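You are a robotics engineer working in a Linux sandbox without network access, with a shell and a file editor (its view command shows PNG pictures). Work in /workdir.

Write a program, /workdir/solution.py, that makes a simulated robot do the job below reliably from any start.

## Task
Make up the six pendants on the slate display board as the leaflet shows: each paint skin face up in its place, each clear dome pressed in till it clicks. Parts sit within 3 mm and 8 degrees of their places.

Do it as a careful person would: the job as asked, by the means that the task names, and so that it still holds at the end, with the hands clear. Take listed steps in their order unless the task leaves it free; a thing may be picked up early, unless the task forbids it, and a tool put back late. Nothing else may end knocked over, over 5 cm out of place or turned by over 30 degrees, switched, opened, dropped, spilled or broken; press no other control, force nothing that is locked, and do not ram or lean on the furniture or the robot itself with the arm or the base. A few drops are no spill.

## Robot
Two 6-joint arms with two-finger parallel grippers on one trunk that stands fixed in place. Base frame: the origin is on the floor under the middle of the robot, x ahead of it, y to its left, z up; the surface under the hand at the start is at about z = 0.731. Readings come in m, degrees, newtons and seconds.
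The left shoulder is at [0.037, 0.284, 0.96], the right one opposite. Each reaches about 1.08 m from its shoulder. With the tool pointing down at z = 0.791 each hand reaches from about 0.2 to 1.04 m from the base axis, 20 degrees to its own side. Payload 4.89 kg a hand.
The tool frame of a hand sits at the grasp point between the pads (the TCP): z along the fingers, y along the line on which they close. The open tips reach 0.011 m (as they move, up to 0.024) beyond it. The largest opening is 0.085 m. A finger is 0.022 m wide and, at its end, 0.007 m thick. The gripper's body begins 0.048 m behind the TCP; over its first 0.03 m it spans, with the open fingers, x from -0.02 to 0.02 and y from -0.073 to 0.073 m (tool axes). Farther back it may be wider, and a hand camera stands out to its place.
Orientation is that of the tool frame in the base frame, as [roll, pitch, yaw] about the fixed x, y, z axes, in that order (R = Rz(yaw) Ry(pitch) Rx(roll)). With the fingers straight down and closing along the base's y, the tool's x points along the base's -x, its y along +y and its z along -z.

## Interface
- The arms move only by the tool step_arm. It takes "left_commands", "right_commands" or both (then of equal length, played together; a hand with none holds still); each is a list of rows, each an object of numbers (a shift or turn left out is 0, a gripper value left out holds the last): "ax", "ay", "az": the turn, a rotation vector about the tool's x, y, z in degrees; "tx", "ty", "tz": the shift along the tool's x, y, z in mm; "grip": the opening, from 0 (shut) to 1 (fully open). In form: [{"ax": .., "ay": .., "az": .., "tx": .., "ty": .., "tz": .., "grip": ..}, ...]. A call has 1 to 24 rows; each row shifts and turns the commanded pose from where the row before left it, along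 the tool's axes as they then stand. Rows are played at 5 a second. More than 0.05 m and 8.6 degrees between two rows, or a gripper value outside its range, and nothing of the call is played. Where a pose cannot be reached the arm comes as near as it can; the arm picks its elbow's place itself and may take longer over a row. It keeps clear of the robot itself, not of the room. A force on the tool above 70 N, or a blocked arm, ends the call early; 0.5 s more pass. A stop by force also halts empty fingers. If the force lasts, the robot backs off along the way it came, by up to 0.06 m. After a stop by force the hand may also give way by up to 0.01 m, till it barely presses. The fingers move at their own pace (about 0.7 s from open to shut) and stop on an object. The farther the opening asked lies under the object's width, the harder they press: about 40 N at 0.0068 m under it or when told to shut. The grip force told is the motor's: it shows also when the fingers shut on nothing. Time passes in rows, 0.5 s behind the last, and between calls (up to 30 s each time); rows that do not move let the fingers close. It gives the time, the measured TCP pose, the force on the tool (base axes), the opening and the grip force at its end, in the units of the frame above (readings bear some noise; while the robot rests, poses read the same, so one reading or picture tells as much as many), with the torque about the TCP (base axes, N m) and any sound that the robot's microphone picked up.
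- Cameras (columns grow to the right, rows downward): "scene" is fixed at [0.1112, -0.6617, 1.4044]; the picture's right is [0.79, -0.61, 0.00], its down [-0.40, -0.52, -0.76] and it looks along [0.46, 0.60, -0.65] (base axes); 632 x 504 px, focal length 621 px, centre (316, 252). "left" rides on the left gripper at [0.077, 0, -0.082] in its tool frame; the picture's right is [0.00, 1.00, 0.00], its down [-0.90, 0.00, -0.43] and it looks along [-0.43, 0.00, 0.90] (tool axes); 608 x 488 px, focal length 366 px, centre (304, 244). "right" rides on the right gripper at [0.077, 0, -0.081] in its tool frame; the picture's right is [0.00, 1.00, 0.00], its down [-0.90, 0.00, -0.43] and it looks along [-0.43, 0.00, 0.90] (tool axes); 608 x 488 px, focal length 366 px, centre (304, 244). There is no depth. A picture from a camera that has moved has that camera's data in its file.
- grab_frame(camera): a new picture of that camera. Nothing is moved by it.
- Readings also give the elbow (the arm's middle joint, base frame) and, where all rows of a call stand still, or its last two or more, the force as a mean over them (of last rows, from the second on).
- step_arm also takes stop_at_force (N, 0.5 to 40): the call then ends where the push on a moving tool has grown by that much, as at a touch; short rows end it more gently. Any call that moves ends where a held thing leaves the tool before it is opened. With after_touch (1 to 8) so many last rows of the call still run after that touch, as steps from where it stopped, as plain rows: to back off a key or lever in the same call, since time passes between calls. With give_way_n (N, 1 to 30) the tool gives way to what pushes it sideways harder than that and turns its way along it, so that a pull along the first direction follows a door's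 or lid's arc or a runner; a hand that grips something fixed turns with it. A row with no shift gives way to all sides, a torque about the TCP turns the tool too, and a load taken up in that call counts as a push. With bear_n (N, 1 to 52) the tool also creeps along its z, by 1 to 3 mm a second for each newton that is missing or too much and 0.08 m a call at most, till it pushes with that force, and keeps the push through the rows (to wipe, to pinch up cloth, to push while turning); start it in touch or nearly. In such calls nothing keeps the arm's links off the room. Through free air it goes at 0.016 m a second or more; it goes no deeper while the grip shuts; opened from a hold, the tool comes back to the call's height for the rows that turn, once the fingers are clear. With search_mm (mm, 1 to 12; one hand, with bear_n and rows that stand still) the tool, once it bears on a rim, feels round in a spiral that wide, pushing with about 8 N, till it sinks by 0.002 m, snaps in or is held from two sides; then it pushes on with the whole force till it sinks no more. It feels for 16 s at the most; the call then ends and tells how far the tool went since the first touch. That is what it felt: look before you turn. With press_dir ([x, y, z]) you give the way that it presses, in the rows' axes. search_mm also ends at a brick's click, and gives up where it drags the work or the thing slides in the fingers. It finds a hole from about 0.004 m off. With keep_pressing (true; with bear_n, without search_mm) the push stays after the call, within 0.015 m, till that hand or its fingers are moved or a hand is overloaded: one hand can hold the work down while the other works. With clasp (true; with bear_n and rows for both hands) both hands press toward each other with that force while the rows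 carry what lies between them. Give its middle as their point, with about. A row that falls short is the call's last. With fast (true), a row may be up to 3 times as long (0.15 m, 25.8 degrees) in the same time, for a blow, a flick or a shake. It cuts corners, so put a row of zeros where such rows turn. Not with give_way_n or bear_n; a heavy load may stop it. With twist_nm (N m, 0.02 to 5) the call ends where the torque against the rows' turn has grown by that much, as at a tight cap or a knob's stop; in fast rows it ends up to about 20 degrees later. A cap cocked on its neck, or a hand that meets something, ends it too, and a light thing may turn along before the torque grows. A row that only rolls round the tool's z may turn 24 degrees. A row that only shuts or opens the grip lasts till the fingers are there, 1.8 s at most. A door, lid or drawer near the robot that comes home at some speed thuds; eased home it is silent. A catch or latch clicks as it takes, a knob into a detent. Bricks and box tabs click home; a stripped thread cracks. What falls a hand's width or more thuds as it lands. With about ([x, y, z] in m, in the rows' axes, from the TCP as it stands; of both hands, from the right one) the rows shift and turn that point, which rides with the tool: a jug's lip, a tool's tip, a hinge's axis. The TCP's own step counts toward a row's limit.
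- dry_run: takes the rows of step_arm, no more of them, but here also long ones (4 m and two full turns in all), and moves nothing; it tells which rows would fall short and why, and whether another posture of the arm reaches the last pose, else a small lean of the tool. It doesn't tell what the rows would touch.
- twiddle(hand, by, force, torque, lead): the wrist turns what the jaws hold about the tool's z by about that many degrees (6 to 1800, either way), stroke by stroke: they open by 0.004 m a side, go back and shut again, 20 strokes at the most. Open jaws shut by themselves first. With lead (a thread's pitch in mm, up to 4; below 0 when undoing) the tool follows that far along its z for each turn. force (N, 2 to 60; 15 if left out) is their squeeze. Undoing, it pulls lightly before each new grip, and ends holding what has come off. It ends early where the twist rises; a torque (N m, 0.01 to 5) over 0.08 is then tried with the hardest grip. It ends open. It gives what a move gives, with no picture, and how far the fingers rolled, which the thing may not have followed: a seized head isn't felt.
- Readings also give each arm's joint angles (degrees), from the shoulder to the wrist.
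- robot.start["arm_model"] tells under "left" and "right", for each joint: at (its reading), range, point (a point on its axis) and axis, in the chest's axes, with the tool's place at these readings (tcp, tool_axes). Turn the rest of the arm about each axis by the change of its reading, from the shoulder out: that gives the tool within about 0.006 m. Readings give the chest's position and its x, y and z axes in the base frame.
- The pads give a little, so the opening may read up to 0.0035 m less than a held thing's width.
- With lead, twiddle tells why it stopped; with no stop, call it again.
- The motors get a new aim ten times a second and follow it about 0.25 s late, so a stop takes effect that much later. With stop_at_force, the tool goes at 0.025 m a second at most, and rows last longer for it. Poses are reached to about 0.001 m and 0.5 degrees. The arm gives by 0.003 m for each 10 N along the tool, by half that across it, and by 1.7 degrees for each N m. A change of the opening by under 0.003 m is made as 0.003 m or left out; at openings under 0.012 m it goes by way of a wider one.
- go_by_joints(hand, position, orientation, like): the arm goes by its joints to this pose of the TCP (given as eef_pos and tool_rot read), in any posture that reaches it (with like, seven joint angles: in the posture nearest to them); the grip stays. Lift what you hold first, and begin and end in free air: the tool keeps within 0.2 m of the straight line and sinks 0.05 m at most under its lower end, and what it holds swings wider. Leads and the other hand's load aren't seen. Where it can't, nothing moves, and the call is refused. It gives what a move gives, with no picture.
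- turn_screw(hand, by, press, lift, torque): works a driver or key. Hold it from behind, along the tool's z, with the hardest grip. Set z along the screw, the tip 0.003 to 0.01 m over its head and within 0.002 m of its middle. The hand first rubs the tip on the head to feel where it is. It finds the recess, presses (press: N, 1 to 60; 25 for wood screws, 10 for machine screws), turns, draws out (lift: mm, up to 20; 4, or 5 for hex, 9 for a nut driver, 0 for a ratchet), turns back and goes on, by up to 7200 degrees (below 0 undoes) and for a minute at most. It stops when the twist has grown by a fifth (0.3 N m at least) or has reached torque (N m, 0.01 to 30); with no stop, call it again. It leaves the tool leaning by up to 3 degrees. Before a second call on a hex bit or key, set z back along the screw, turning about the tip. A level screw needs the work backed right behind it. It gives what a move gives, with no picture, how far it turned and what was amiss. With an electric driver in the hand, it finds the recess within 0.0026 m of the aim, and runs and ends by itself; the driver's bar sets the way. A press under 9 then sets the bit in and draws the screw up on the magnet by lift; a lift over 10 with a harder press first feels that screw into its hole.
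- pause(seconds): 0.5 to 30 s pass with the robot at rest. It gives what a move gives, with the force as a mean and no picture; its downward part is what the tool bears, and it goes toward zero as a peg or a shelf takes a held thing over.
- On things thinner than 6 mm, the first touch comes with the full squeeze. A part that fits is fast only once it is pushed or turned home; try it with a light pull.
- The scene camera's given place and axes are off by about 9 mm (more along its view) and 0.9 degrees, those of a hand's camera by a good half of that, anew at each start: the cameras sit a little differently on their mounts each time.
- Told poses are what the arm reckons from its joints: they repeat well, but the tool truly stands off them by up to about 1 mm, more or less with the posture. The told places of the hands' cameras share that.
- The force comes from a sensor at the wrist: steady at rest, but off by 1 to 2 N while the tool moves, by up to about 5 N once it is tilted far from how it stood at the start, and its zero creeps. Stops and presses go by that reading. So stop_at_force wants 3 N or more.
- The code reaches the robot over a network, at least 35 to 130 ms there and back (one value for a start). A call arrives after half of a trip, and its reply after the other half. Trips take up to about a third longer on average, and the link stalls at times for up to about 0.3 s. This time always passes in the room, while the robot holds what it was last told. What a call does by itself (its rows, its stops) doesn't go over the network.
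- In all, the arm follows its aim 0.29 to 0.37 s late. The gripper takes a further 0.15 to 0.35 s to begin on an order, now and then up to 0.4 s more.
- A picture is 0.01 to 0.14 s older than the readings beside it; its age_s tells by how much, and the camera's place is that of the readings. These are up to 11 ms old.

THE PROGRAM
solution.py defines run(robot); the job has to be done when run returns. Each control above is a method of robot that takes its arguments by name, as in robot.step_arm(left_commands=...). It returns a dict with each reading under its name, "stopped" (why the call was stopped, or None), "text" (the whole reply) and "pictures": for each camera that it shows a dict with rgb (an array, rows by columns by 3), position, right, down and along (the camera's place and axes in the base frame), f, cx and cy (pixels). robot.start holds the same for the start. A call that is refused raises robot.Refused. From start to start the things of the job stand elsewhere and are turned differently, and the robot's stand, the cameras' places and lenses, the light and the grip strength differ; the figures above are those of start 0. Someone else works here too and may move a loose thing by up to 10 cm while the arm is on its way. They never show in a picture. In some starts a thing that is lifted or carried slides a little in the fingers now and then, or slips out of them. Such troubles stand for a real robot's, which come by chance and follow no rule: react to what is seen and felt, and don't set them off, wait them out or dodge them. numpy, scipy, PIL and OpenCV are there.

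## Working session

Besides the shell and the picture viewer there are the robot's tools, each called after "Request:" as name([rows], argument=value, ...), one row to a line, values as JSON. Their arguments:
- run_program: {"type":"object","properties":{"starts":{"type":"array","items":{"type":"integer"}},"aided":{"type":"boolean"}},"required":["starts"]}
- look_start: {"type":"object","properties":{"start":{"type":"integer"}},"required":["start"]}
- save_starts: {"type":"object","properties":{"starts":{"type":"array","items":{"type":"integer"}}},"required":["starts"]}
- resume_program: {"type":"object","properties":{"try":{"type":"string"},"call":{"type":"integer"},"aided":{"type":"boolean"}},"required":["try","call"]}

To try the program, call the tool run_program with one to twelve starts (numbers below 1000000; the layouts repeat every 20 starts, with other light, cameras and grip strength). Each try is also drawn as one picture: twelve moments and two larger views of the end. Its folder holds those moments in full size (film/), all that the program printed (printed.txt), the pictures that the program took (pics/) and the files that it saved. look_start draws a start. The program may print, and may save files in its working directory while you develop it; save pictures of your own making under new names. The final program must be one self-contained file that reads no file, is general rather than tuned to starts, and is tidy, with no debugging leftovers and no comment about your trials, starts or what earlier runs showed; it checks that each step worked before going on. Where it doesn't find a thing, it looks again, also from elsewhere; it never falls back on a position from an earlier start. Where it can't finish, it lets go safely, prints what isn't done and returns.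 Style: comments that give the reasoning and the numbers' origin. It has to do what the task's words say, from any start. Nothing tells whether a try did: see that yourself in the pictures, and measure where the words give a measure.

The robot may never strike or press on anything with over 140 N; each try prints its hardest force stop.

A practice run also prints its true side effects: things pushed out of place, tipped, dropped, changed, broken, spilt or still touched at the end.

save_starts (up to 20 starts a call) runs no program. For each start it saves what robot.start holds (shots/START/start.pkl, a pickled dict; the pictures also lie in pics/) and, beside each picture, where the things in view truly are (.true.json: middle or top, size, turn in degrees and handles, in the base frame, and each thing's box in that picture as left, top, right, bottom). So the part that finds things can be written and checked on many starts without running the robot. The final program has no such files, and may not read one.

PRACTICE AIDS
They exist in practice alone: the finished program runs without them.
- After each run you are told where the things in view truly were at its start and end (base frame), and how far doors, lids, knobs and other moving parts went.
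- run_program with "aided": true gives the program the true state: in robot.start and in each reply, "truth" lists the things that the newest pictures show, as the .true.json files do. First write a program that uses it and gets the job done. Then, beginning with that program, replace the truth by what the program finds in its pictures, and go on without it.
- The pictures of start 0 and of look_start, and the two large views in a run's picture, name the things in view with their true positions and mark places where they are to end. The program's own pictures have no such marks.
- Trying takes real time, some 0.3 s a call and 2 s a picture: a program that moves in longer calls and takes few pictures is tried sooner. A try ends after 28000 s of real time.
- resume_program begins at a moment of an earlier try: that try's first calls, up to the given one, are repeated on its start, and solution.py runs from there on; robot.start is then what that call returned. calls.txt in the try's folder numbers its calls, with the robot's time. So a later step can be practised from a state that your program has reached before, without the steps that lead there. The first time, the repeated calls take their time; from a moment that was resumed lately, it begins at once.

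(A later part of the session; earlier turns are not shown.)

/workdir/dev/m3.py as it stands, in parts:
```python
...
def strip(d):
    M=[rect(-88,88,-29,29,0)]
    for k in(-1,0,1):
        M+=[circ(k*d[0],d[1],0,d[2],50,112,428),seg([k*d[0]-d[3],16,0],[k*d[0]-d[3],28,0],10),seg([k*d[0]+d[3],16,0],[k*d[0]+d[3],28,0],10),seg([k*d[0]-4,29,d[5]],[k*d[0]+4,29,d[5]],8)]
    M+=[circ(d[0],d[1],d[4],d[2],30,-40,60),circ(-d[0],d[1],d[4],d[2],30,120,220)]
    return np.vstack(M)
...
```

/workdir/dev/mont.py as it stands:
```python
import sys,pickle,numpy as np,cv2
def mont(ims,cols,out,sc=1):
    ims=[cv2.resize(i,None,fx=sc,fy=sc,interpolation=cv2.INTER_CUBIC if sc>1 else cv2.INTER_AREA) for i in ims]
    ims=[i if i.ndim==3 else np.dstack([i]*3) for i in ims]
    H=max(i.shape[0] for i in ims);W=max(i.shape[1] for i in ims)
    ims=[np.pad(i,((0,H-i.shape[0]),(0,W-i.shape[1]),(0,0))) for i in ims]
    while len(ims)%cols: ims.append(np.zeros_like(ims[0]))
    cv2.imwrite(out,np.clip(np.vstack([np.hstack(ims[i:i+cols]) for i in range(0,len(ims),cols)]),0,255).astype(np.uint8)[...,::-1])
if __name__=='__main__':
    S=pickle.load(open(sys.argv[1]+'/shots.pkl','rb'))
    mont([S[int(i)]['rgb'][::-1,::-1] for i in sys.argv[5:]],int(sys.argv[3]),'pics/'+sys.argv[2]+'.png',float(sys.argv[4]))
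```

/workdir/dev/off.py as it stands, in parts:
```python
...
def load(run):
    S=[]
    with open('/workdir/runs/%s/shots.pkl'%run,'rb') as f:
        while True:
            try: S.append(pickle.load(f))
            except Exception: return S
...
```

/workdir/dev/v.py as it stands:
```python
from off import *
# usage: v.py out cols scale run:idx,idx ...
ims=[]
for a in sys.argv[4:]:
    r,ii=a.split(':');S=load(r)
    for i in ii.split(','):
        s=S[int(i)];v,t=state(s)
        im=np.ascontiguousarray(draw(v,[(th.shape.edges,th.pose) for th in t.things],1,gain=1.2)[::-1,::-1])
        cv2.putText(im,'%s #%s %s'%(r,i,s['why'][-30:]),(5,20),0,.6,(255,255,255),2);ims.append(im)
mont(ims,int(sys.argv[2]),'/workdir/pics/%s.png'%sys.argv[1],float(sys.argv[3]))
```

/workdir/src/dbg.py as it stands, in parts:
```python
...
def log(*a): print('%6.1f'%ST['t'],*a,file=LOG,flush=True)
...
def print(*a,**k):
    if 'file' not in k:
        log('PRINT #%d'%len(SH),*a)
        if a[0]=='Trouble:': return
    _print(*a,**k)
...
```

Request:
run_program(starts=[100,101,102,103,104,105,106,107], aided=true)

```text
start 100: the program ran to its end; ended at 1119 s after 692 calls; force stops 0; side effects: none; picture: runs/012_start100/film.png
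truly, at the start (base frame, m): slate display board middle [0.547, 0.093, 0.742], turned 170.0 degrees; display strip middle [0.352, 0.114, 0.74], turned -104.0 degrees; display strip middle [0.578, 0.477, 0.74], turned -60.0 degrees; pendant bezel middle [0.455, 0.362, 0.739], turned 140.0 degrees; red paint skin disc middle [0.626, -0.104, 0.754], turned -90.0 degrees; pendant bezel middle [0.318, 0.487, 0.739], turned -79.0 degrees; yellow paint skin disc middle [0.627, -0.228, 0.754], turned -90.0 degrees; pendant bezel middle [0.353, 0.299, 0.739], turned -165.0 degrees; green paint skin disc middle [0.564, -0.104, 0.754], turned -90.0 degrees; pendant bezel middle [0.559, 0.329, 0.739], turned -169.0 degrees; blue paint skin disc middle [0.565, -0.228, 0.754], turned -90.0 degrees; pendant bezel middle [0.761, 0.391, 0.739], turned -27.0 degrees; purple paint skin disc middle [0.564, -0.166, 0.754], turned -90.0 degrees; pendant bezel middle [0.455, 0.446, 0.739], turned -44.0 degrees; pink paint skin disc middle [0.626, -0.166, 0.754], turned -90.0 degrees; clear dome middle [0.335, -0.175, 0.741], turned 94.0 degrees
truly, at the end (base frame, m): slate display board middle [0.547, 0.093, 0.742], turned 170.0 degrees; display strip middle [0.555, 0.131, 0.753], turned -10.0 degrees; display strip middle [0.541, 0.053, 0.753], turned -10.0 degrees; pendant bezel middle [0.554, 0.132, 0.762], turned -9.0 degrees; red paint skin disc middle [0.498, 0.137, 0.761], turned -7.0 degrees; pendant bezel middle [0.599, 0.044, 0.762], turned -10.0 degrees; yellow paint skin disc middle [0.553, 0.127, 0.761], turned -5.0 degrees; pendant bezel middle [0.484, 0.063, 0.762], turned -8.0 degrees; green paint skin disc middle [0.61, 0.117, 0.761], turned -8.0 degrees; pendant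 bezel middle [0.498, 0.143, 0.762], turned -9.0 degrees; blue paint skin disc middle [0.482, 0.059, 0.761], turned -7.0 degrees; pendant bezel middle [0.611, 0.122, 0.762], turned -10.0 degrees; purple paint skin disc middle [0.541, 0.049, 0.761], turned -9.0 degrees; pendant bezel middle [0.541, 0.053, 0.762], turned -9.0 degrees; pink paint skin disc middle [0.598, 0.039, 0.761], turned -10.0 degrees; clear dome middle [0.483, 0.058, 0.771], turned 84.0 degrees
Not done: dome of the pink pendant

start 101: the program ran to its end; ended at 2301 s after 1143 calls; force stops 1, the hardest at 70 N; side effects: none; picture: runs/012_start101/film.png
truly, at the start (base frame, m): slate display board middle [0.503, 0.082, 0.74], turned 98.0 degrees; display strip middle [0.297, 0.064, 0.738], turned -93.0 degrees; display strip middle [0.531, 0.325, 0.738], turned -87.0 degrees; pendant bezel middle [0.268, 0.233, 0.737], turned -43.0 degrees; red paint skin disc middle [0.568, -0.128, 0.752], turned -95.0 degrees; pendant bezel middle [0.443, 0.265, 0.737], turned 76.0 degrees; yellow paint skin disc middle [0.558, -0.251, 0.752], turned -95.0 degrees; pendant bezel middle [0.35, 0.217, 0.737], turned 58.0 degrees; green paint skin disc middle [0.506, -0.123, 0.752], turned -95.0 degrees; pendant bezel middle [0.447, 0.44, 0.737], turned 90.0 degrees; blue paint skin disc middle [0.497, -0.246, 0.752], turned -95.0 degrees; pendant bezel middle [0.297, 0.344, 0.737], turned -45.0 degrees; purple paint skin disc middle [0.501, -0.185, 0.752], turned -95.0 degrees; pendant bezel middle [0.66, 0.279, 0.737], turned 14.0 degrees; pink paint skin disc middle [0.563, -0.189, 0.752], turned -95.0 degrees; clear dome middle [0.362, 0.041, 0.739], turned -108.0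 degrees
truly, at the end (base frame, m): slate display board middle [0.503, 0.082, 0.74], turned 98.0 degrees; display strip middle [0.464, 0.077, 0.751], turned -82.0 degrees; display strip middle [0.543, 0.088, 0.751], turned -82.0 degrees; pendant bezel middle [0.457, 0.135, 0.76], turned -83.0 degrees; red paint skin disc middle [0.532, 0.144, 0.759], turned -76.0 degrees; pendant bezel middle [0.537, 0.145, 0.76], turned -83.0 degrees; yellow paint skin disc middle [0.54, 0.087, 0.759], turned -82.0 degrees; pendant bezel middle [0.551, 0.03, 0.76], turned -82.0 degrees; green paint skin disc middle [0.547, 0.03, 0.759], turned -77.0 degrees; pendant bezel middle [0.465, 0.016, 0.762], turned 129.0 degrees; blue paint skin disc middle [0.452, 0.135, 0.759], turned -80.0 degrees; pendant bezel middle [0.464, 0.078, 0.76], turned -86.0 degrees; purple paint skin disc middle [0.459, 0.077, 0.759], turned -87.0 degrees; pendant bezel middle [0.545, 0.088, 0.76], turned -82.0 degrees; pink paint skin disc middle [0.563, -0.189, 0.752], turned -95.0 degrees; clear dome middle [0.54, 0.088, 0.769], turned -102.0 degrees
Not done: bezel of the pink pendant, pink skin, dome of the pink pendant

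start 102: the program ran to its end; ended at 341 s after 169 calls; force stops 0; side effects: none; picture: runs/012_start102/film.png
truly, at the start (base frame, m): slate display board middle [0.765, 0.171, 0.739], turned 103.0 degrees; display strip middle [0.604, 0.177, 0.737], turned 84.0 degrees; display strip middle [0.803, 0.557, 0.737], turned -90.0 degrees; pendant bezel middle [0.522, 0.33, 0.736], turned -10.0 degrees; red paint skin disc middle [0.804, -0.06, 0.751], turned -89.0 degrees; pendant bezel middle [0.646, 0.568, 0.736], turned -45.0 degrees; yellow paint skin disc middle [0.807, -0.184, 0.751], turned -89.0 degrees; pendant bezel middle [0.852, 0.376, 0.736], turned 123.0 degrees; green paint skin disc middle [0.742, -0.061, 0.751], turned -89.0 degrees; pendant bezel middle [0.709, 0.482, 0.736], turned -155.0 degrees; blue paint skin disc middle [0.745, -0.185, 0.751], turned -89.0 degrees; pendant bezel middle [0.757, 0.343, 0.736], turned -170.0 degrees; purple paint skin disc middle [0.744, -0.123, 0.751], turned -89.0 degrees; pendant bezel middle [0.57, 0.485, 0.736], turned -44.0 degrees; pink paint skin disc middle [0.806, -0.122, 0.751], turned -89.0 degrees; clear dome middle [0.639, -0.134, 0.744], turned -35.0 degrees
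truly, at the end (base frame, m): slate display board middle [0.765, 0.171, 0.739], turned 103.0 degrees; display strip middle [0.604, 0.177, 0.737], turned 84.0 degrees; display strip middle [0.803, 0.557, 0.737], turned -90.0 degrees; pendant bezel middle [0.522, 0.33, 0.736], turned -10.0 degrees; red paint skin disc middle [0.804, -0.06, 0.751], turned -89.0 degrees; pendant bezel middle [0.646, 0.568, 0.736], turned -45.0 degrees; yellow paint skin disc middle [0.807, -0.184, 0.751], turned -89.0 degrees; pendant bezel middle [0.852, 0.376, 0.736], turned 123.0 degrees; green paint skin disc middle [0.742, -0.061, 0.751], turned -89.0 degrees; pendant bezel middle [0.709, 0.482, 0.736], turned -155.0 degrees; blue paint skin disc middle [0.745, -0.185, 0.751], turned -89.0 degrees; pendant bezel middle [0.757, 0.343, 0.736], turned -170.0 degrees; purple paint skin disc middle [0.744, -0.123, 0.751], turned -89.0 degrees; pendant bezel middle [0.57, 0.485, 0.736], turned -44.0 degrees; pink paint skin disc middle [0.806, -0.122, 0.751], turned -89.0 degrees; clear dome middle [0.639, -0.134, 0.744], turned -35.0 degrees
Not done: upper strip, lower strip, bezel of the red pendant, bezel of the yellow pendant, bezel of the green pendant, bezel of the blue pendant, bezel of the purple pendant, bezel of the pink pendant, red skin, yellow skin, green skin, blue skin, purple skin, pink skin, dome of the red pendant, dome of the yellow pendant, dome of the green pendant, dome of the blue pendant, dome of the purple pendant, dome of the pink pendant

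start 103: the program ran to its end; ended at 1456 s after 860 calls; force stops 0; side effects: none; picture: runs/012_start103/film.png
truly, at the start (base frame, m): slate display board middle [0.607, 0.098, 0.734], turned -82.0 degrees; display strip middle [0.449, 0.127, 0.732], turned -100.0 degrees; display strip middle [0.763, 0.366, 0.732], turned -77.0 degrees; pendant bezel middle [0.475, 0.26, 0.731], turned -87.0 degrees; red paint skin disc middle [0.645, -0.097, 0.746], turned -105.0 degrees; pendant bezel middle [0.605, 0.473, 0.731], turned 160.0 degrees; yellow paint skin disc middle [0.613, -0.216, 0.746], turned -105.0 degrees; pendant bezel middle [0.605, 0.408, 0.731], turned -101.0 degrees; green paint skin disc middle [0.585, -0.08, 0.746], turned -105.0 degrees; pendant bezel middle [0.408, 0.352, 0.731], turned 39.0 degrees; blue paint skin disc middle [0.553, -0.2, 0.746], turned -105.0 degrees; pendant bezel middle [0.62, 0.271, 0.731], turned -140.0 degrees; purple paint skin disc middle [0.569, -0.14, 0.746], turned -105.0 degrees; pendant bezel middle [0.476, 0.517, 0.731], turned 175.0 degrees; pink paint skin disc middle [0.629, -0.156, 0.746], turned -105.0 degrees; clear dome middle [0.389, -0.132, 0.739], turned 63.0 degrees
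truly, at the end (base frame, m): slate display board middle [0.607, 0.098, 0.734], turned -82.0 degrees; display strip middle [0.647, 0.102, 0.745], turned -82.0 degrees; display strip middle [0.568, 0.092, 0.745], turned -83.0 degrees; pendant bezel middle [0.647, 0.102, 0.754], turned -82.0 degrees; red paint skin disc middle [0.635, 0.158, 0.753], turned -86.0 degrees; pendant bezel middle [0.569, 0.092, 0.754], turned -82.0 degrees; yellow paint skin disc middle [0.643, 0.101, 0.753], turned -80.0 degrees; pendant bezel middle [0.656, 0.045, 0.754], turned -82.0 degrees; green paint skin disc middle [0.651, 0.043, 0.753], turned -85.0 degrees; pendant bezel middle [0.561, 0.149, 0.754], turned -82.0 degrees; blue paint skin disc middle [0.557, 0.148, 0.753], turned -83.0 degrees; pendant bezel middle [0.64, 0.159, 0.754], turned -82.0 degrees; purple paint skin disc middle [0.565, 0.092, 0.753], turned -83.0 degrees; pendant bezel middle [0.569, 0.031, 0.756], turned 156.0 degrees; pink paint skin disc middle [0.571, 0.036, 0.755], turned -98.0 degrees; clear dome middle [0.654, 0.126, 0.765], turned 77.0 degrees
Not done: dome of the yellow pendant, dome of the pink pendant

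start 104: the program ran to its end; ended at 1146 s after 699 calls; force stops 0; side effects: none; picture: runs/012_start104/film.png
truly, at the start (base frame, m): slate display board middle [0.559, 0.261, 0.743], turned 13.0 degrees; display strip middle [0.376, 0.442, 0.741], turned -78.0 degrees; display strip middle [0.562, 0.545, 0.741], turned -69.0 degrees; pendant bezel middle [0.482, 0.467, 0.74], turned -43.0 degrees; red paint skin disc middle [0.628, 0.115, 0.755], turned -81.0 degrees; pendant bezel middle [0.513, 0.391, 0.74], turned 87.0 degrees; yellow paint skin disc middle [0.647, -0.007, 0.755], turned -81.0 degrees; pendant bezel middle [0.315, 0.609, 0.74], turned 158.0 degrees; green paint skin disc middle [0.567, 0.106, 0.755], turned -81.0 degrees; pendant bezel middle [0.443, 0.575, 0.74], turned -134.0 degrees; blue paint skin disc middle [0.586, -0.017, 0.755], turned -81.0 degrees; pendant bezel middle [0.325, 0.754, 0.74], turned -50.0 degrees; purple paint skin disc middle [0.576, 0.045, 0.755], turned -81.0 degrees; pendant bezel middle [0.277, 0.45, 0.74], turned -94.0 degrees; pink paint skin disc middle [0.638, 0.054, 0.755], turned -81.0 degrees; clear dome middle [0.668, -0.115, 0.741], turned -62.0 degrees
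truly, at the end (base frame, m): slate display board middle [0.559, 0.261, 0.743], turned 13.0 degrees; display strip middle [0.551, 0.3, 0.754], turned 13.0 degrees; display strip middle [0.569, 0.221, 0.754], turned 13.0 degrees; pendant bezel middle [0.551, 0.301, 0.763], turned 15.0 degrees; red paint skin disc middle [0.521, 0.276, 0.768], turned -32.0 degrees; pendant bezel middle [0.494, 0.288, 0.763], turned 13.0 degrees; yellow paint skin disc middle [0.553, 0.295, 0.762], turned 15.0 degrees; pendant bezel middle [0.626, 0.236, 0.763], turned 13.0 degrees; green paint skin disc middle [0.607, 0.308, 0.762], turned 9.0 degrees; pendant bezel middle [0.569, 0.222, 0.763], turned 15.0 degrees; blue paint skin disc middle [0.513, 0.204, 0.762], turned 13.0 degrees; pendant bezel middle [0.606, 0.314, 0.763], turned 10.0 degrees; purple paint skin disc middle [0.57, 0.216, 0.762], turned 15.0 degrees; pendant bezel middle [0.512, 0.209, 0.763], turned 13.0 degrees; pink paint skin disc middle [0.638, 0.054, 0.755], turned -81.0 degrees; clear dome middle [0.668, -0.115, 0.741], turned -62.0 degrees
Not done: red skin, pink skin, dome of the red pendant, dome of the pink pendant

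start 105: the program ran to its end; ended at 1081 s after 702 calls; force stops 0; side effects: none; picture: runs/012_start105/film.png
truly, at the start (base frame, m): slate display board middle [0.567, -0.031, 0.745], turned -123.0 degrees; display strip middle [0.394, 0.009, 0.743], turned -99.0 degrees; display strip middle [0.679, 0.208, 0.743], turned 92.0 degrees; pendant bezel middle [0.634, 0.359, 0.742], turned 1.0 degrees; red paint skin disc middle [0.591, -0.223, 0.757], turned -99.0 degrees; pendant bezel middle [0.368, 0.153, 0.742], turned 137.0 degrees; yellow paint skin disc middle [0.571, -0.345, 0.757], turned -99.0 degrees; pendant bezel middle [0.308, -0.061, 0.742], turned -7.0 degrees; green paint skin disc middle [0.529, -0.213, 0.757], turned -99.0 degrees; pendant bezel middle [0.517, 0.399, 0.742], turned -143.0 degrees; blue paint skin disc middle [0.51, -0.335, 0.757], turned -99.0 degrees; pendant bezel middle [0.427, 0.313, 0.742], turned -126.0 degrees; purple paint skin disc middle [0.52, -0.274, 0.757], turned -99.0 degrees; pendant bezel middle [0.508, 0.306, 0.742], turned 82.0 degrees; pink paint skin disc middle [0.581, -0.284, 0.757], turned -99.0 degrees; clear dome middle [0.359, -0.246, 0.75], turned 83.0 degrees
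truly, at the end (base frame, m): slate display board middle [0.568, -0.031, 0.745], turned -123.0 degrees; display strip middle [0.602, -0.053, 0.756], turned -123.0 degrees; display strip middle [0.535, -0.009, 0.756], turned -123.0 degrees; pendant bezel middle [0.535, -0.009, 0.765], turned -125.0 degrees; red paint skin disc middle [0.629, -0.001, 0.764], turned -129.0 degrees; pendant bezel middle [0.634, -0.004, 0.765], turned -122.0 degrees; yellow paint skin disc middle [0.598, -0.05, 0.764], turned -117.0 degrees; pendant bezel middle [0.603, -0.053, 0.765], turned -122.0 degrees; green paint skin disc middle [0.566, -0.098, 0.766], turned -114.0 degrees; pendant bezel middle [0.504, -0.058, 0.765], turned -122.0 degrees; blue paint skin disc middle [0.563, 0.042, 0.764], turned -123.0 degrees; pendant bezel middle [0.568, 0.039, 0.765], turned -125.0 degrees; purple paint skin disc middle [0.531, -0.006, 0.764], turned -120.0 degrees; pendant bezel middle [0.562, -0.101, 0.767], turned 110.0 degrees; pink paint skin disc middle [0.581, -0.284, 0.757], turned -99.0 degrees; clear dome middle [0.598, -0.05, 0.774], turned 79.0 degrees
Not done: pink skin, dome of the pink pendant

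start 106: the program ran to its end; ended at 2445 s after 1183 calls; force stops 0; side effects: none; picture: runs/012_start106/film.png
truly, at the start (base frame, m): slate display board middle [0.701, 0.235, 0.751], turned -104.0 degrees; display strip middle [0.496, 0.205, 0.749], turned -103.0 degrees; display strip middle [0.779, 0.569, 0.749], turned 27.0 degrees; pendant bezel middle [0.573, 0.478, 0.747], turned 51.0 degrees; red paint skin disc middle [0.764, 0.002, 0.763], turned -87.0 degrees; pendant bezel middle [0.452, 0.5, 0.747], turned -56.0 degrees; yellow paint skin disc middle [0.771, -0.122, 0.763], turned -87.0 degrees; pendant bezel middle [0.525, 0.397, 0.747], turned 176.0 degrees; green paint skin disc middle [0.702, -0.001, 0.763], turned -87.0 degrees; pendant bezel middle [0.428, 0.395, 0.747], turned -2.0 degrees; blue paint skin disc middle [0.709, -0.125, 0.763], turned -87.0 degrees; pendant bezel middle [0.53, 0.612, 0.747], turned 57.0 degrees; purple paint skin disc middle [0.705, -0.063, 0.763], turned -87.0 degrees; pendant bezel middle [0.727, 0.425, 0.747], turned 84.0 degrees; pink paint skin disc middle [0.767, -0.06, 0.763], turned -87.0 degrees; clear dome middle [0.623, 0.026, 0.754], turned 56.0 degrees
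truly, at the end (base frame, m): slate display board middle [0.701, 0.235, 0.751], turned -104.0 degrees; display strip middle [0.599, 0.234, 0.761], turned -104.0 degrees; display strip middle [0.741, 0.225, 0.762], turned -104.0 degrees; pendant bezel middle [0.573, 0.478, 0.747], turned 51.0 degrees; red paint skin disc middle [0.751, 0.284, 0.771], turned -112.0 degrees; pendant bezel middle [0.452, 0.5, 0.747], turned -56.0 degrees; yellow paint skin disc middle [0.736, 0.226, 0.77], turned -105.0 degrees; pendant bezel middle [0.741, 0.225, 0.77], turned -103.0 degrees; green paint skin disc middle [0.698, 0.268, 0.761], turned -79.0 degrees; pendant bezel middle [0.727, 0.169, 0.77], turned -104.0 degrees; pendant bezel middle [0.53, 0.612, 0.747], turned 57.0 degrees; purple paint skin disc middle [0.705, -0.063, 0.763], turned -87.0 degrees; pendant bezel middle [0.756, 0.281, 0.773], turned -116.0 degrees; pink paint skin disc middle [0.767, -0.06, 0.763], turned -87.0 degrees; clear dome middle [0.555, 0.219, 0.757], turned 63.0 degrees; clear dome middle [0.573, 0.319, 0.749], turned -161.0 degrees
Not done: lower strip, bezel of the blue pendant, bezel of the purple pendant, bezel of the pink pendant, green skin, blue skin, purple skin, pink skin, dome of the red pendant, dome of the yellow pendant, dome of the green pendant, dome of the blue pendant, dome of the purple pendant, dome of the pink pendant

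start 107: the program ran to its end; ended at 1076 s after 669 calls; force stops 0; side effects: none; picture: runs/012_start107/film.png
truly, at the start (base frame, m): slate display board middle [0.557, 0.144, 0.734], turned -81.0 degrees; display strip middle [0.363, 0.16, 0.732], turned 91.0 degrees; display strip middle [0.418, 0.533, 0.732], turned -83.0 degrees; pendant bezel middle [0.617, 0.339, 0.731], turned -35.0 degrees; red paint skin disc middle [0.651, -0.03, 0.746], turned -92.0 degrees; pendant bezel middle [0.667, 0.48, 0.731], turned 174.0 degrees; yellow paint skin disc middle [0.647, -0.153, 0.746], turned -92.0 degrees; pendant bezel middle [0.516, 0.345, 0.731], turned -139.0 degrees; green paint skin disc middle [0.589, -0.028, 0.746], turned -92.0 degrees; pendant bezel middle [0.294, 0.316, 0.731], turned 36.0 degrees; blue paint skin disc middle [0.585, -0.152, 0.746], turned -92.0 degrees; pendant bezel middle [0.36, 0.401, 0.731], turned 135.0 degrees; purple paint skin disc middle [0.587, -0.09, 0.746], turned -92.0 degrees; pendant bezel middle [0.437, 0.331, 0.731], turned -91.0 degrees; pink paint skin disc middle [0.649, -0.091, 0.746], turned -92.0 degrees; clear dome middle [0.433, -0.244, 0.733], turned -119.0 degrees
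truly, at the end (base frame, m): slate display board middle [0.557, 0.144, 0.734], turned -81.0 degrees; display strip middle [0.597, 0.15, 0.745], turned -81.0 degrees; display strip middle [0.518, 0.137, 0.745], turned -81.0 degrees; pendant bezel middle [0.589, 0.207, 0.754], turned -81.0 degrees; red paint skin disc middle [0.65, -0.029, 0.746], turned -91.0 degrees; pendant bezel middle [0.519, 0.138, 0.754], turned -81.0 degrees; yellow paint skin disc middle [0.593, 0.15, 0.753], turned -117.0 degrees; pendant bezel middle [0.608, 0.093, 0.754], turned -80.0 degrees; green paint skin disc middle [0.602, 0.092, 0.753], turned -80.0 degrees; pendant bezel middle [0.511, 0.195, 0.754], turned -83.0 degrees; blue paint skin disc middle [0.506, 0.195, 0.753], turned -82.0 degrees; pendant bezel middle [0.528, 0.079, 0.754], turned -81.0 degrees; purple paint skin disc middle [0.514, 0.138, 0.753], turned -80.0 degrees; pendant bezel middle [0.598, 0.15, 0.754], turned -80.0 degrees; pink paint skin disc middle [0.648, -0.091, 0.746], turned -91.0 degrees; clear dome middle [0.514, 0.137, 0.763], turned -112.0 degrees
Not done: red skin, pink skin, dome of the red pendant, dome of the pink pendant
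```

```bash
cd /workdir; cat > dev/sm.py <<'E'
import sys,glob,re
for d in sorted(sum([glob.glob('/workdir/runs/%s*'%a) for a in sys.argv[1:]],[])):
    out=[];seat=''
    for l in open(d+'/log.txt'):
        if '===' in l: seat=re.sub(r' of the| pendant','',l.split('=== ')[1].split(' try')[0])
        if 'Trouble:' in l:
            m=(seat,l.split('Trouble: ')[1].strip()[:42]);n=l.split('#')[1].split()[0]
            if out and out[-1][0]==m: out[-1][2]+=1
            else: out.append([m,n,1])
        if 'END' in l or 'Error' in l: end=l.strip()
    print(d.split('/')[-1],end)
    last=None
    for m,n,c in out:
        print(('\n' if last else '')+'   %s:'%m[0] if m[0]!=last else '',"#%s %s%s;"%(n,m[1].replace('the ','').replace('part ',''),' x%d'%c if c>1 else ''),end='');last=m[0] or ' '
    if out: print()
E
python dev/sm.py 012
```

```text
012_start100 1118.7 END real 1070 cpu 135 pics 189
   pink skin: #133 is no longer where it was seen;
   dome pink: #189 is no longer where it was seen; #189 neither hand can get at part x9;
012_start101 2301.1 END real 2392 cpu 586 pics 403
   bezel pink: #79 does not sit in its seat; #80 is no longer where it was seen; #178 no such was found x2;
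   red skin: #284 is no longer where it was seen;
   dome purple: #365 stopped in row 6 (right hand): force o;
012_start102 340.5 END real 358 cpu 79 pics 80
   : #40 left camera could not be calibrated x2;
012_start103 1455.9 END real 1431 cpu 232 pics 238
   dome yellow: #144 arm fell short of its goal; #144 neither hand can get at part x9;
   dome green: #147 fingers did not close on part;
   dome pink: #177 stopped in row 5 (left hand): held thi; #197 does not sit in its seat; #198 is no longer where it was seen x5; #238 neither hand can get at part x2;
012_start104 1145.8 END real 1142 cpu 189 pics 228
   bezel green: #62 looks different from close by; #65 stopped in row 5 (left hand): held thi; #68 looks different from close by;
   bezel pink: #94 stopped in row 5 (left hand): held thi;
   red skin: #107 stopped in row 12 (left hand): held th; #111 is not between fingers; #113 looks different from close by x8;
   green skin: #144 is no longer where it was seen;
   pink skin: #167 is no longer where it was seen x10;
012_start105 1081.3 END real 1105 cpu 171 pics 207
   pink skin: #133 is no longer where it was seen x10;
   dome blue: #194 looks different from close by;
012_start106 2445.0 END real 2389 cpu 727 pics 435
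   upper strip: #27 stopped in row 6 (left hand): held thi;
   lower strip: #82 is no longer where it was seen; #172 no such was found x2;
   bezel green: #287 looks different from close by;
   green skin: #310 is no longer where it was seen x10;
   dome red: #347 is no longer where it was seen; #354 fingers met something on way down; #355 is no longer where it was seen; #366 has slipped out; #366 arm fell short of its goal; #367 is no longer where it was seen; #369 fingers met something on way down; #374 arm fell short of its goal x4; #384 is no longer where it was seen;
   dome yellow: #397 hand cannot stand upright over sea; #398 is no longer where it was seen x2; #404 arm fell short of its goal x2; #419 does not sit in its seat; #420 is no longer where it was seen x2; #426 arm fell short of its goal x4; #435 is no longer where it was seen;
012_start107 1076.1 END real 1168 cpu 249 pics 216
   upper strip: #30 does not sit in its seat;
   bezel green: #63 stopped in row 4 (left hand): held thi;
   bezel purple: #79 is no longer where it was seen; #81 looks different from close by x2;
   red skin: #108 neither hand can get at part x10;
   yellow skin: #110 looks different from close by;
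   green skin: #119 is no longer where it was seen; #125 fingers did not close on part;
   pink skin: #150 is no longer where it was seen x10;
```

```bash
cd /workdir; cat > dev/lg.sh <<'E'
#!/bin/bash
# lg.sh run from to  (picture numbers)
awk -v a=$2 -v b=$3 '{if (match($0,/#[0-9]+/)) n=substr($0,RSTART+1,RLENGTH-1)+0; if (n>=a && n<=b) print}' /workdir/runs/$1/log.txt | cut -c1-${4:-165}
E
chmod +x dev/lg.sh; dev/lg.sh 012_start101 70 80; echo; grep -A16 "=== bezel of the pink" runs/012_start103/log.txt | cut -c1-165; echo;  grep -A14 "=== bezel of the green" runs/012_start105/log.txt | cut -c1-165
```

```text
 406.2 hold #70 w39.2 at [-0.29 -0.26 31.44] d [ 0.06 -0.11 -0.07] rot [-0.01 -0.11  0.08] sc 0.56 0.56
 408.2 lower touch True tips 35.8 foot 26.8
 410.2 hold #71 w39.2 at [-0.32 -0.23 31.52] d [-0.03  0.02  0.07] rot [-0.06 -0.05  0.06] sc 0.56 0.56
 412.3 lower touch True tips 35.6 foot 26.5
 414.3 hold #72 w39.2 at [-0.47 -0.14 31.6 ] d [-0.15  0.09  0.08] rot [0.11 0.04 0.1 ] sc 0.53 0.53
 416.4 lower touch True tips 35.7 foot 26.5
 422.4 hold #73 w39.2 at [-0.67 -0.36 31.59] d [-0.21 -0.22 -0.01] rot [-0.02  0.1  -0.05] sc 0.57 0.57
 424.5 lower touch True tips 35.5 foot 26.3
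 432.5 hold #74 w39.2 at [-0.6  -0.41 31.56] d [ 0.08 -0.05 -0.03] rot [0.16 0.07 0.11] sc 0.56 0.56
 434.6 lower touch True tips 35.7 foot 26.6
 436.6 hold #75 w39.2 at [-0.22 -0.57 31.69] d [ 0.38 -0.16  0.14] rot [-0.04  0.05  0.09] sc 0.54 0.54
 438.6 lower touch True tips 35.7 foot 26.4
 440.6 hold #76 w39.2 at [-0.46 -0.44 31.75] d [-0.25  0.12  0.06] rot [-0.02  0.02  0.06] sc 0.56 0.56
 442.7 lower touch True tips 36.1 foot 26.8
 444.7 hold #77 w39.2 at [-0.21 -0.28 31.73] d [ 0.26  0.17 -0.02] rot [-0.02  0.13 -0.14] sc 0.54 0.54
 446.8 lower touch True tips 35.7 foot 26.4
 451.4 locate_holder #78 (462.9 76.3 744.4 y-82.2 t0.6) 0.92 TRUE d(-0.1 0.3) foot744 y-82 t0
 451.4 sits False #78 [-0.15  1.5   0.32 -0.05 -0.65  1.48] 0.55 TRUE d(0.5 0.6) foot753 y129 t7
 451.4 PRINT #79 Trouble: the part does not sit in its seat
 451.4 find === bezel of the pink pendant try 2 #79 (468.3 18.6 754.4 y-80.9 t0.0)
 454.6 PRINT #80 Trouble: the part is no longer where it was seen

 354.5 find === bezel of the pink pendant try 1 #65 (475.5 521.5 725.0 y174.0 t0.1)
 357.8 examine #65 (476.1 524.4 724.4 y-71.9 t0.3) TRUE d(-0.3 2.6) foot725 y175 t0
 357.8 pick left cost 0.3 open 54 tool (476.2 524.4 752.2 y-11.9 t0.3) -> (570.4 34.8 776.2 y-22.1 t0.0)
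 359.6 measure #66 (476.0 522.7 725.0 y-70.1 t0.1) 0.71 TRUE d(-0.4 1.0) foot725 y175 t0
 365.7 lower touch False tips 7.1
 370.2 hold #68 w39.7 at [ 0.39  0.62 27.58] d [0.31 0.62 0.15] rot [ 0.1   0.03 -0.15] sc 0.63 0.63
 375.2 hold #69 w39.7 at [ 0.33  0.5  27.58] d [-0.06 -0.12  0.  ] rot [ 0.07 -0.02 -0.36] sc 0.70 0.70
 375.2 locate_holder #69 (565.7 92.9 738.2 y-82.0 t0.4) 0.88 TRUE d(-1.3 0.9) foot738 y-82 t0
 385.9 hold #70 w39.7 at [ 0.45  0.7  27.73] d [0.12 0.2  0.14] rot [ 0.06 -0.02  0.09] sc 0.65 0.65
 387.9 lower touch True tips 32.1 foot 26.8
 391.9 hold #71 w39.7 at [ 0.14  0.78 27.65] d [-0.31  0.09 -0.08] rot [-0.01  0.01  0.04] sc 0.64 0.64
 393.9 lower touch True tips 32.1 foot 26.8
 401.8 hold #72 w39.7 at [-0.    0.6  27.76] d [-0.14 -0.18  0.11] rot [-0.06 -0.09 -0.16] sc 0.64 0.64
 403.8 lower touch True tips 32.0 foot 26.6
 407.8 hold #73 w39.7 at [ 0.19  0.35 27.69] d [ 0.19 -0.26 -0.06] rot [-0.    0.05 -0.12] sc 0.67 0.67
 410.0 lower touch True tips 32.0 foot 26.7
 416.1 hold #74 w39.7 at [-0.46  0.78 27.6 ] d [-0.65  0.43 -0.09] rot [-0.03 -0.02 -0.04] sc 0.65 0.65

 254.9 find === bezel of the green pendant try 1 #45 (513.9 306.2 737.3 y84.0 t0.1)
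 257.8 examine #45 (515.4 306.4 738.1 y-144.1 t0.0) TRUE d(2.6 1.0) foot736 y82 t0
 257.8 pick left cost 0.3 open 54 tool (515.4 306.4 766.0 y-39.1 t0.0) -> (567.3 -99.6 788.8 y-17.8 t0.0)
 259.6 measure #46 (514.1 305.5 737.5 y-145.4 t0.3) 0.79 TRUE d(1.3 0.2) foot736 y82 t0
 265.1 lower touch False tips 8.1
 268.7 hold #48 w39.1 at [ 0.34  0.6  28.  ] d [-0.14  0.6   0.08] rot [-0.03  0.03  0.08] sc 0.76 0.76
 272.9 hold #49 w39.1 at [ 0.24  0.79 27.95] d [-0.09  0.19 -0.05] rot [ 0.07 -0.12  0.04] sc 0.74 0.74
 272.9 locate_holder #49 (601.9 -52.8 750.9 y-122.7 t0.3) 0.94 TRUE d(0.9 0.2) foot749 y-123 t0
 282.9 hold #50 w39.1 at [ 0.59  0.4  27.88] d [ 0.35 -0.39 -0.07] rot [0.05 0.07 0.16] sc 0.73 0.73
 290.5 hold #51 w39.1 at [ 0.29  0.52 27.88] d [-0.3   0.11  0.  ] rot [ 0.05 -0.04  0.39] sc 0.72 0.72
 292.4 lower touch True tips 32.4 foot 27.0
 299.8 hold #52 w39.1 at [ 0.54  0.38 27.85] d [ 0.26 -0.13 -0.03] rot [0.03 0.1  0.36] sc 0.73 0.73
 301.8 lower touch True tips 32.0 foot 26.6
 305.5 hold #53 w39.1 at [ 0.7   0.24 28.05] d [ 0.16 -0.14  0.19] rot [ 0.08  0.74 -0.15] sc 0.72 0.73
 307.6 lower touch True tips 31.9 foot 26.3
```

```bash
cd /workdir; grep -h " calibrate" runs/012*/log.txt | cut -c1-150; grep -A2 "=== bezel of the pink pendant try 1" runs/012_start101/log.txt; cd dev; cat > vz.py <<'E'
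from off import *
# zoomed crops round the picture point nearest to the line of sight: vz.py out cols scale half run:idx,...
ims=[];sc=int(sys.argv[3]);h=int(sys.argv[4])
for a in sys.argv[5:]:
    r,ii=a.split(':');S=load(r)
    for i in ii.split(','):
        s=S[int(i)];cy=160 if 'look' in s['why'] or 'sits' in s['why'] else 250 if not s['held'] and s['width']>.08 else 300
        im=np.clip(s['rgb'][max(0,cy-h):cy+h,304-h:304+h]*1.15,0,255).astype(np.uint8)[::-1,::-1]
        im=cv2.resize(im,None,fx=sc,fy=sc,interpolation=cv2.INTER_CUBIC)
        cv2.putText(im,'%s #%s'%(r[-3:],i),(3,14),0,.5,(255,255,0),1);ims.append(im)
mont(ims,int(sys.argv[2]),'/workdir/pics/%s.png'%sys.argv[1])
E
python vz.py a 3 2 85 012_start101:66 012_start103:65 012_start105:45
```

```text
 131.2 calibrate left [ 3.13  0.25 -6.89  0.27  0.06  0.13] on strip (352.5 113.9 733.5 y-104.1 t0.0) TRUE d(0.5 -0.1) foot733 y-104 t0
1086.7 calibrate right [-1.36 -6.28  8.88  0.17  0.29 -2.24] on skin (483.1 57.8 763.8 y-2.1 t1.2) TRUE d(1.1 -1.2) foot759 y-7 t0
  77.2 calibrate left [ 0.53  1.87 -7.45 -0.32  0.23 -0.26] on board (502.6 81.9 730.9 y97.6 t0.1) TRUE d(-0.4 -0.1) foot731 y98 t0
1583.8 calibrate right [-4.68 -0.5  -4.47  0.2   0.39  0.39] on skin (496.3 -246.2 749.7 y10.2 t3.9) TRUE d(-0.7 -0.2) foot750 y-95 t0
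 170.6 PRINT #40 Trouble: the left camera could not be calibrated
 340.5 PRINT #80 Trouble: the left camera could not be calibrated
  78.6 calibrate left [ 7.22  4.16 -7.57 -0.11 -0.08 -0.37] on board (606.4 98.1 725.0 y98.0 t0.2) TRUE d(-0.6 0.1) foot725 y-82 t0
1294.6 calibrate right [-1.91 -5.75 23.32 -0.31 -1.06  2.06] on skin (555.9 149.1 754.8 y-107.6 t1.0) TRUE d(-1.1 1.1) foot751 y-83 t0
 136.3 calibrate left [ 5.94  2.49  4.06 -0.27  0.25  1.09] on strip (562.7 544.7 734.0 y-70.1 t0.3) TRUE d(0.7 -0.3) foot734 y-69 t0
 594.8 calibrate right [-2.13  0.66  8.33  0.23 -0.44 -0.12] on skin (576.7 44.7 753.0 y-2.3 t0.4) TRUE d(0.7 -0.3) foot753 y-81 t0
  75.0 calibrate left [ 4.39  0.93  5.3   0.02 -0.01 -0.32] on board (567.7 -32.0 737.6 y57.3 t0.3) TRUE d(0.7 -1.0) foot736 y-123 t0
 521.8 calibrate right [-0.01  0.71 -3.01  0.15 -0.16  1.06] on skin (510.5 -334.4 755.4 y0.0 t0.5) TRUE d(0.5 0.6) foot755 y-99 t0
 107.4 calibrate left [ 3.94 -4.21  0.97 -0.26  0.2  -0.06] on board (701.6 234.2 742.0 y75.7 t0.2) TRUE d(0.6 -0.8) foot742 y-104 t0
2163.2 calibrate right [-1.24 -2.31  7.38  0.24  0.43  0.12] on skin (767.4 -60.0 760.7 y0.2 t0.6) TRUE d(0.4 0.0) foot761 y-87 t0
 100.5 calibrate left [ 8.64 -0.07 -1.94 -0.53 -0.14  0.25] on board (556.9 144.2 726.0 y98.3 t0.1) TRUE d(-0.1 0.2) foot725 y-81 t0
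 375.2 find === bezel of the pink pendant try 1 #65 (451.6 440.0 730.8 y90.0 t0.1)
 378.4 examine #65 (452.8 441.9 730.7 y-117.0 t0.1) TRUE d(1.0 1.9) foot731 y90 t0
 378.4 pick left cost 0.6 open 54 tool (452.8 442.0 758.6 y-57.0 t0.1) -> (466.7 18.9 782.2 y-22.3 t0.0)
```

View /workdir/pics/a.png

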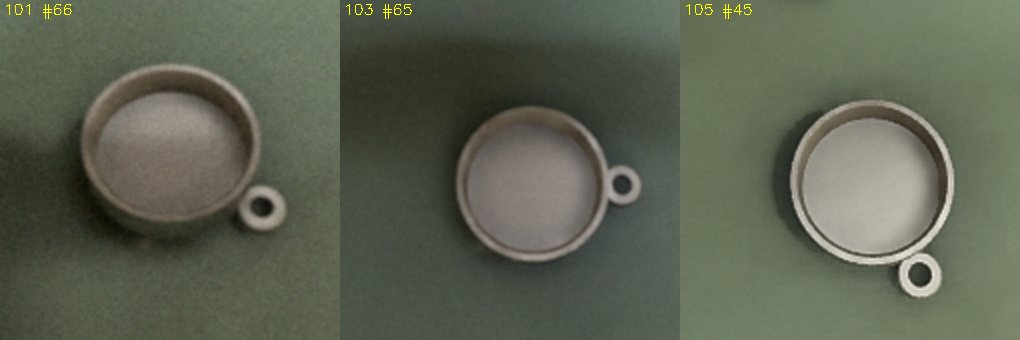

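```bash
cd /workdir/dev; python v.py a 3 0.7 012_start102:8,9,10,11,12,15 012_start105:133 012_start107:150 012_start104:167
```

```text
(no output)
```

View /workdir/pics/a.png

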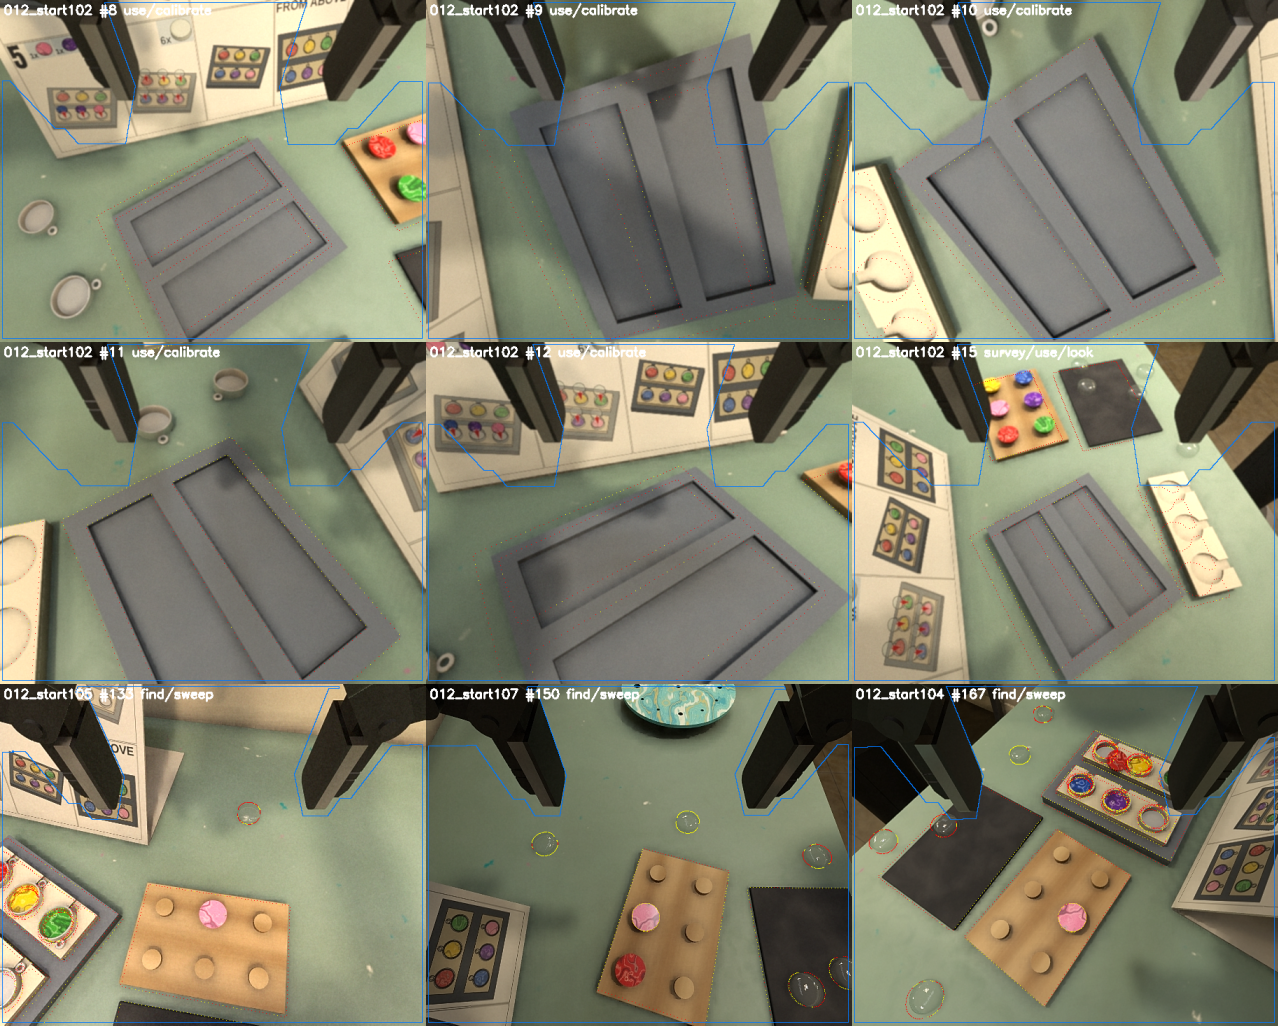

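```bash
cd /workdir; grep -h -B3 "held thi" runs/012*/log.txt | grep -v PRINT | cut -c1-230
```

```text
 879.7 pick left cost 0.3 open 49 tool (329.9 -86.0 750.3 y0.3 t0.2) -> (650.2 45.7 783.1 y7.9 t0.0)
 882.2 measure #145 (328.4 -85.7 729.5 y1.4 t0.2) 0.50 
 888.3 lower touch False tips 11.5
 890.5 read None stopped in row 3 (left hand): the held thing left the tool; the commanded pose is now the measured one F[-0.4, 0.0, 0.0]
--
1078.3 measure #174 (331.3 -85.2 724.4 y-0.4 t0.3) 0.52 
1084.5 lower touch False tips 6.6
1088.8 hold #176 w34.1 at [-0.74  0.51 28.19] d [-0.69  0.51  0.82] rot [-0.31  0.45 -0.  ] sc 0.69 0.73
1090.7 read None stopped in row 5 (left hand): the held thing left the tool; the commanded pose is now the measured one F[0.1, -0.4, -0.3]
--
 318.0 pick left cost 19.0 open 54 tool (273.0 450.7 763.4 y12.0 t15.9) -> (607.7 308.4 786.7 y116.9 t16.0)
 319.9 measure #63 (272.7 450.3 731.8 y-94.9 t0.2) 0.47 TRUE d(0.4 -0.0) foot734 y-94 t0
 325.9 lower touch False tips 8.0
 329.8 read None stopped in row 5 (left hand): the held thing left the tool; the commanded pose is now the measured one F[-0.1, -0.7, -0.9]
--
 458.4 pick left cost 4.3 open 54 tool (316.8 614.0 761.7 y21.0 t0.1) -> (625.6 230.0 784.7 y-123.1 t0.0)
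 460.6 measure #92 (317.3 613.6 732.9 y156.6 t0.4) 0.66 TRUE d(0.5 0.1) foot734 y158 t0
 466.4 lower touch False tips 6.9
 470.0 read None stopped in row 5 (left hand): the held thing left the tool; the commanded pose is now the measured one F[0.3, -0.7, -0.2]
--
 521.4 measure #104 (628.4 115.1 753.6 y-81.9 t0.3) 0.50 TRUE d(0.4 0.1) foot753 y-81 t0
 527.2 lower touch False tips 21.4
 530.8 hold #106 w33.6 at [-0.23 -0.51 24.08] d [ 0.08 -0.51  0.09] rot [-0.1  -0.07  0.  ] sc 0.85 0.85
 534.1 read None stopped in row 12 (left hand): the held thing left the tool; the commanded pose is now the measured one F[0.5, -1.2, -0.5]
--
 144.4 measure #24 (496.9 204.5 741.4 y-103.1 t0.1) 0.92 TRUE d(0.9 -0.5) foot742 y-103 t0
 150.1 lower touch False tips 9.9
 154.6 hold #26 w58.1 at [ 0.41  0.17 25.42] d [0.03 0.17 0.14] rot [-0.02 -0.04  0.01] sc 0.91 0.91
 156.8 read None stopped in row 6 (left hand): the held thing left the tool; the commanded pose is now the measured one F[0.0, 0.3, 0.3]
--
 302.7 measure #60 (512.7 349.2 725.6 y-140.6 t0.3) 0.68 TRUE d(-0.2 0.5) foot725 y-139 t0
 308.4 lower touch False tips 7.7
 312.4 hold #62 w39.6 at [-0.03 -0.75 28.27] d [-0.21 -0.75  0.  ] rot [-0.05 -0.05 -0.64] sc 0.79 0.79
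 313.8 read None stopped in row 4 (left hand): the held thing left the tool; the commanded pose is now the measured one F[-0.5, 0.0, -0.3]
```

```bash
cd /workdir/dev; python v.py a 3 0.7 012_start103:177,198 012_start104:65,107,113 012_start106:27,82,310 012_start107:63; ./lg.sh 012_start107 108 126 | grep -v "neither\|try [2-9]\|hold"
```

```text
 508.8 find === red skin try 10 #108 (656.8 -26.6 735.0 y-91.7 t0.1)
 508.8 find === yellow skin try 1 #108 (645.8 -153.6 745.1 y-0.0 t0.2)
 540.5 examine #108 (653.0 -151.3 737.1 y-91.7 t0.1) TRUE d(6.0 1.7) foot744 y-92 t0
 540.5 pick left cost 0.1 open 48 tool (653.0 -151.4 760.4 y-76.7 t0.1) -> (591.8 149.6 775.8 y-66.7 t0.0)
 542.4 measure #109 (652.5 -149.8 741.2 y-91.9 t0.1) 0.23 TRUE d(5.5 3.2) foot744 y-92 t0
 542.4 PRINT #110 Trouble: the part looks different from close by
 545.6 examine #110 (647.0 -153.1 745.5 y-51.1 t0.1) TRUE d(0.0 -0.1) foot744 y-92 t0
 545.6 pick left cost 3.1 open 48 tool (647.1 -153.1 768.7 y-141.1 t0.1) -> (591.8 149.6 775.8 y-171.7 t0.0)
 547.6 measure #111 (646.8 -152.9 745.6 y-51.1 t0.3) 0.79 TRUE d(-0.2 0.1) foot744 y-92 t0
 553.1 lower touch False tips 21.5
 566.0 lower touch False tips 34.4 foot 34.1
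 570.4 sits True #116 [-0.37 -0.16 -0.79  0.08  0.04  0.09] 0.89 TRUE d(-1.2 -0.1) foot751 y-117 t0
 573.1 find === green skin try 1 #118 (589.7 -27.1 744.8 y0.0 t0.1)
 578.3 PRINT #119 Trouble: the part is no longer where it was seen
 595.0 examine #122 (588.6 -27.5 744.9 y-92.2 t0.1) TRUE d(-0.4 0.5) foot744 y-92 t0
 595.0 pick left cost 0.2 open 48 tool (588.6 -27.5 768.1 y-92.2 t0.1) -> (601.4 92.4 775.9 y-81.7 t0.0)
 597.1 measure #123 (588.4 -27.1 746.8 y-91.9 t0.2) 0.64 TRUE d(-0.6 0.9) foot744 y-92 t0
 602.6 lower touch False tips 23.3
 604.5 PRINT #125 Trouble: the fingers did not close on the part
```

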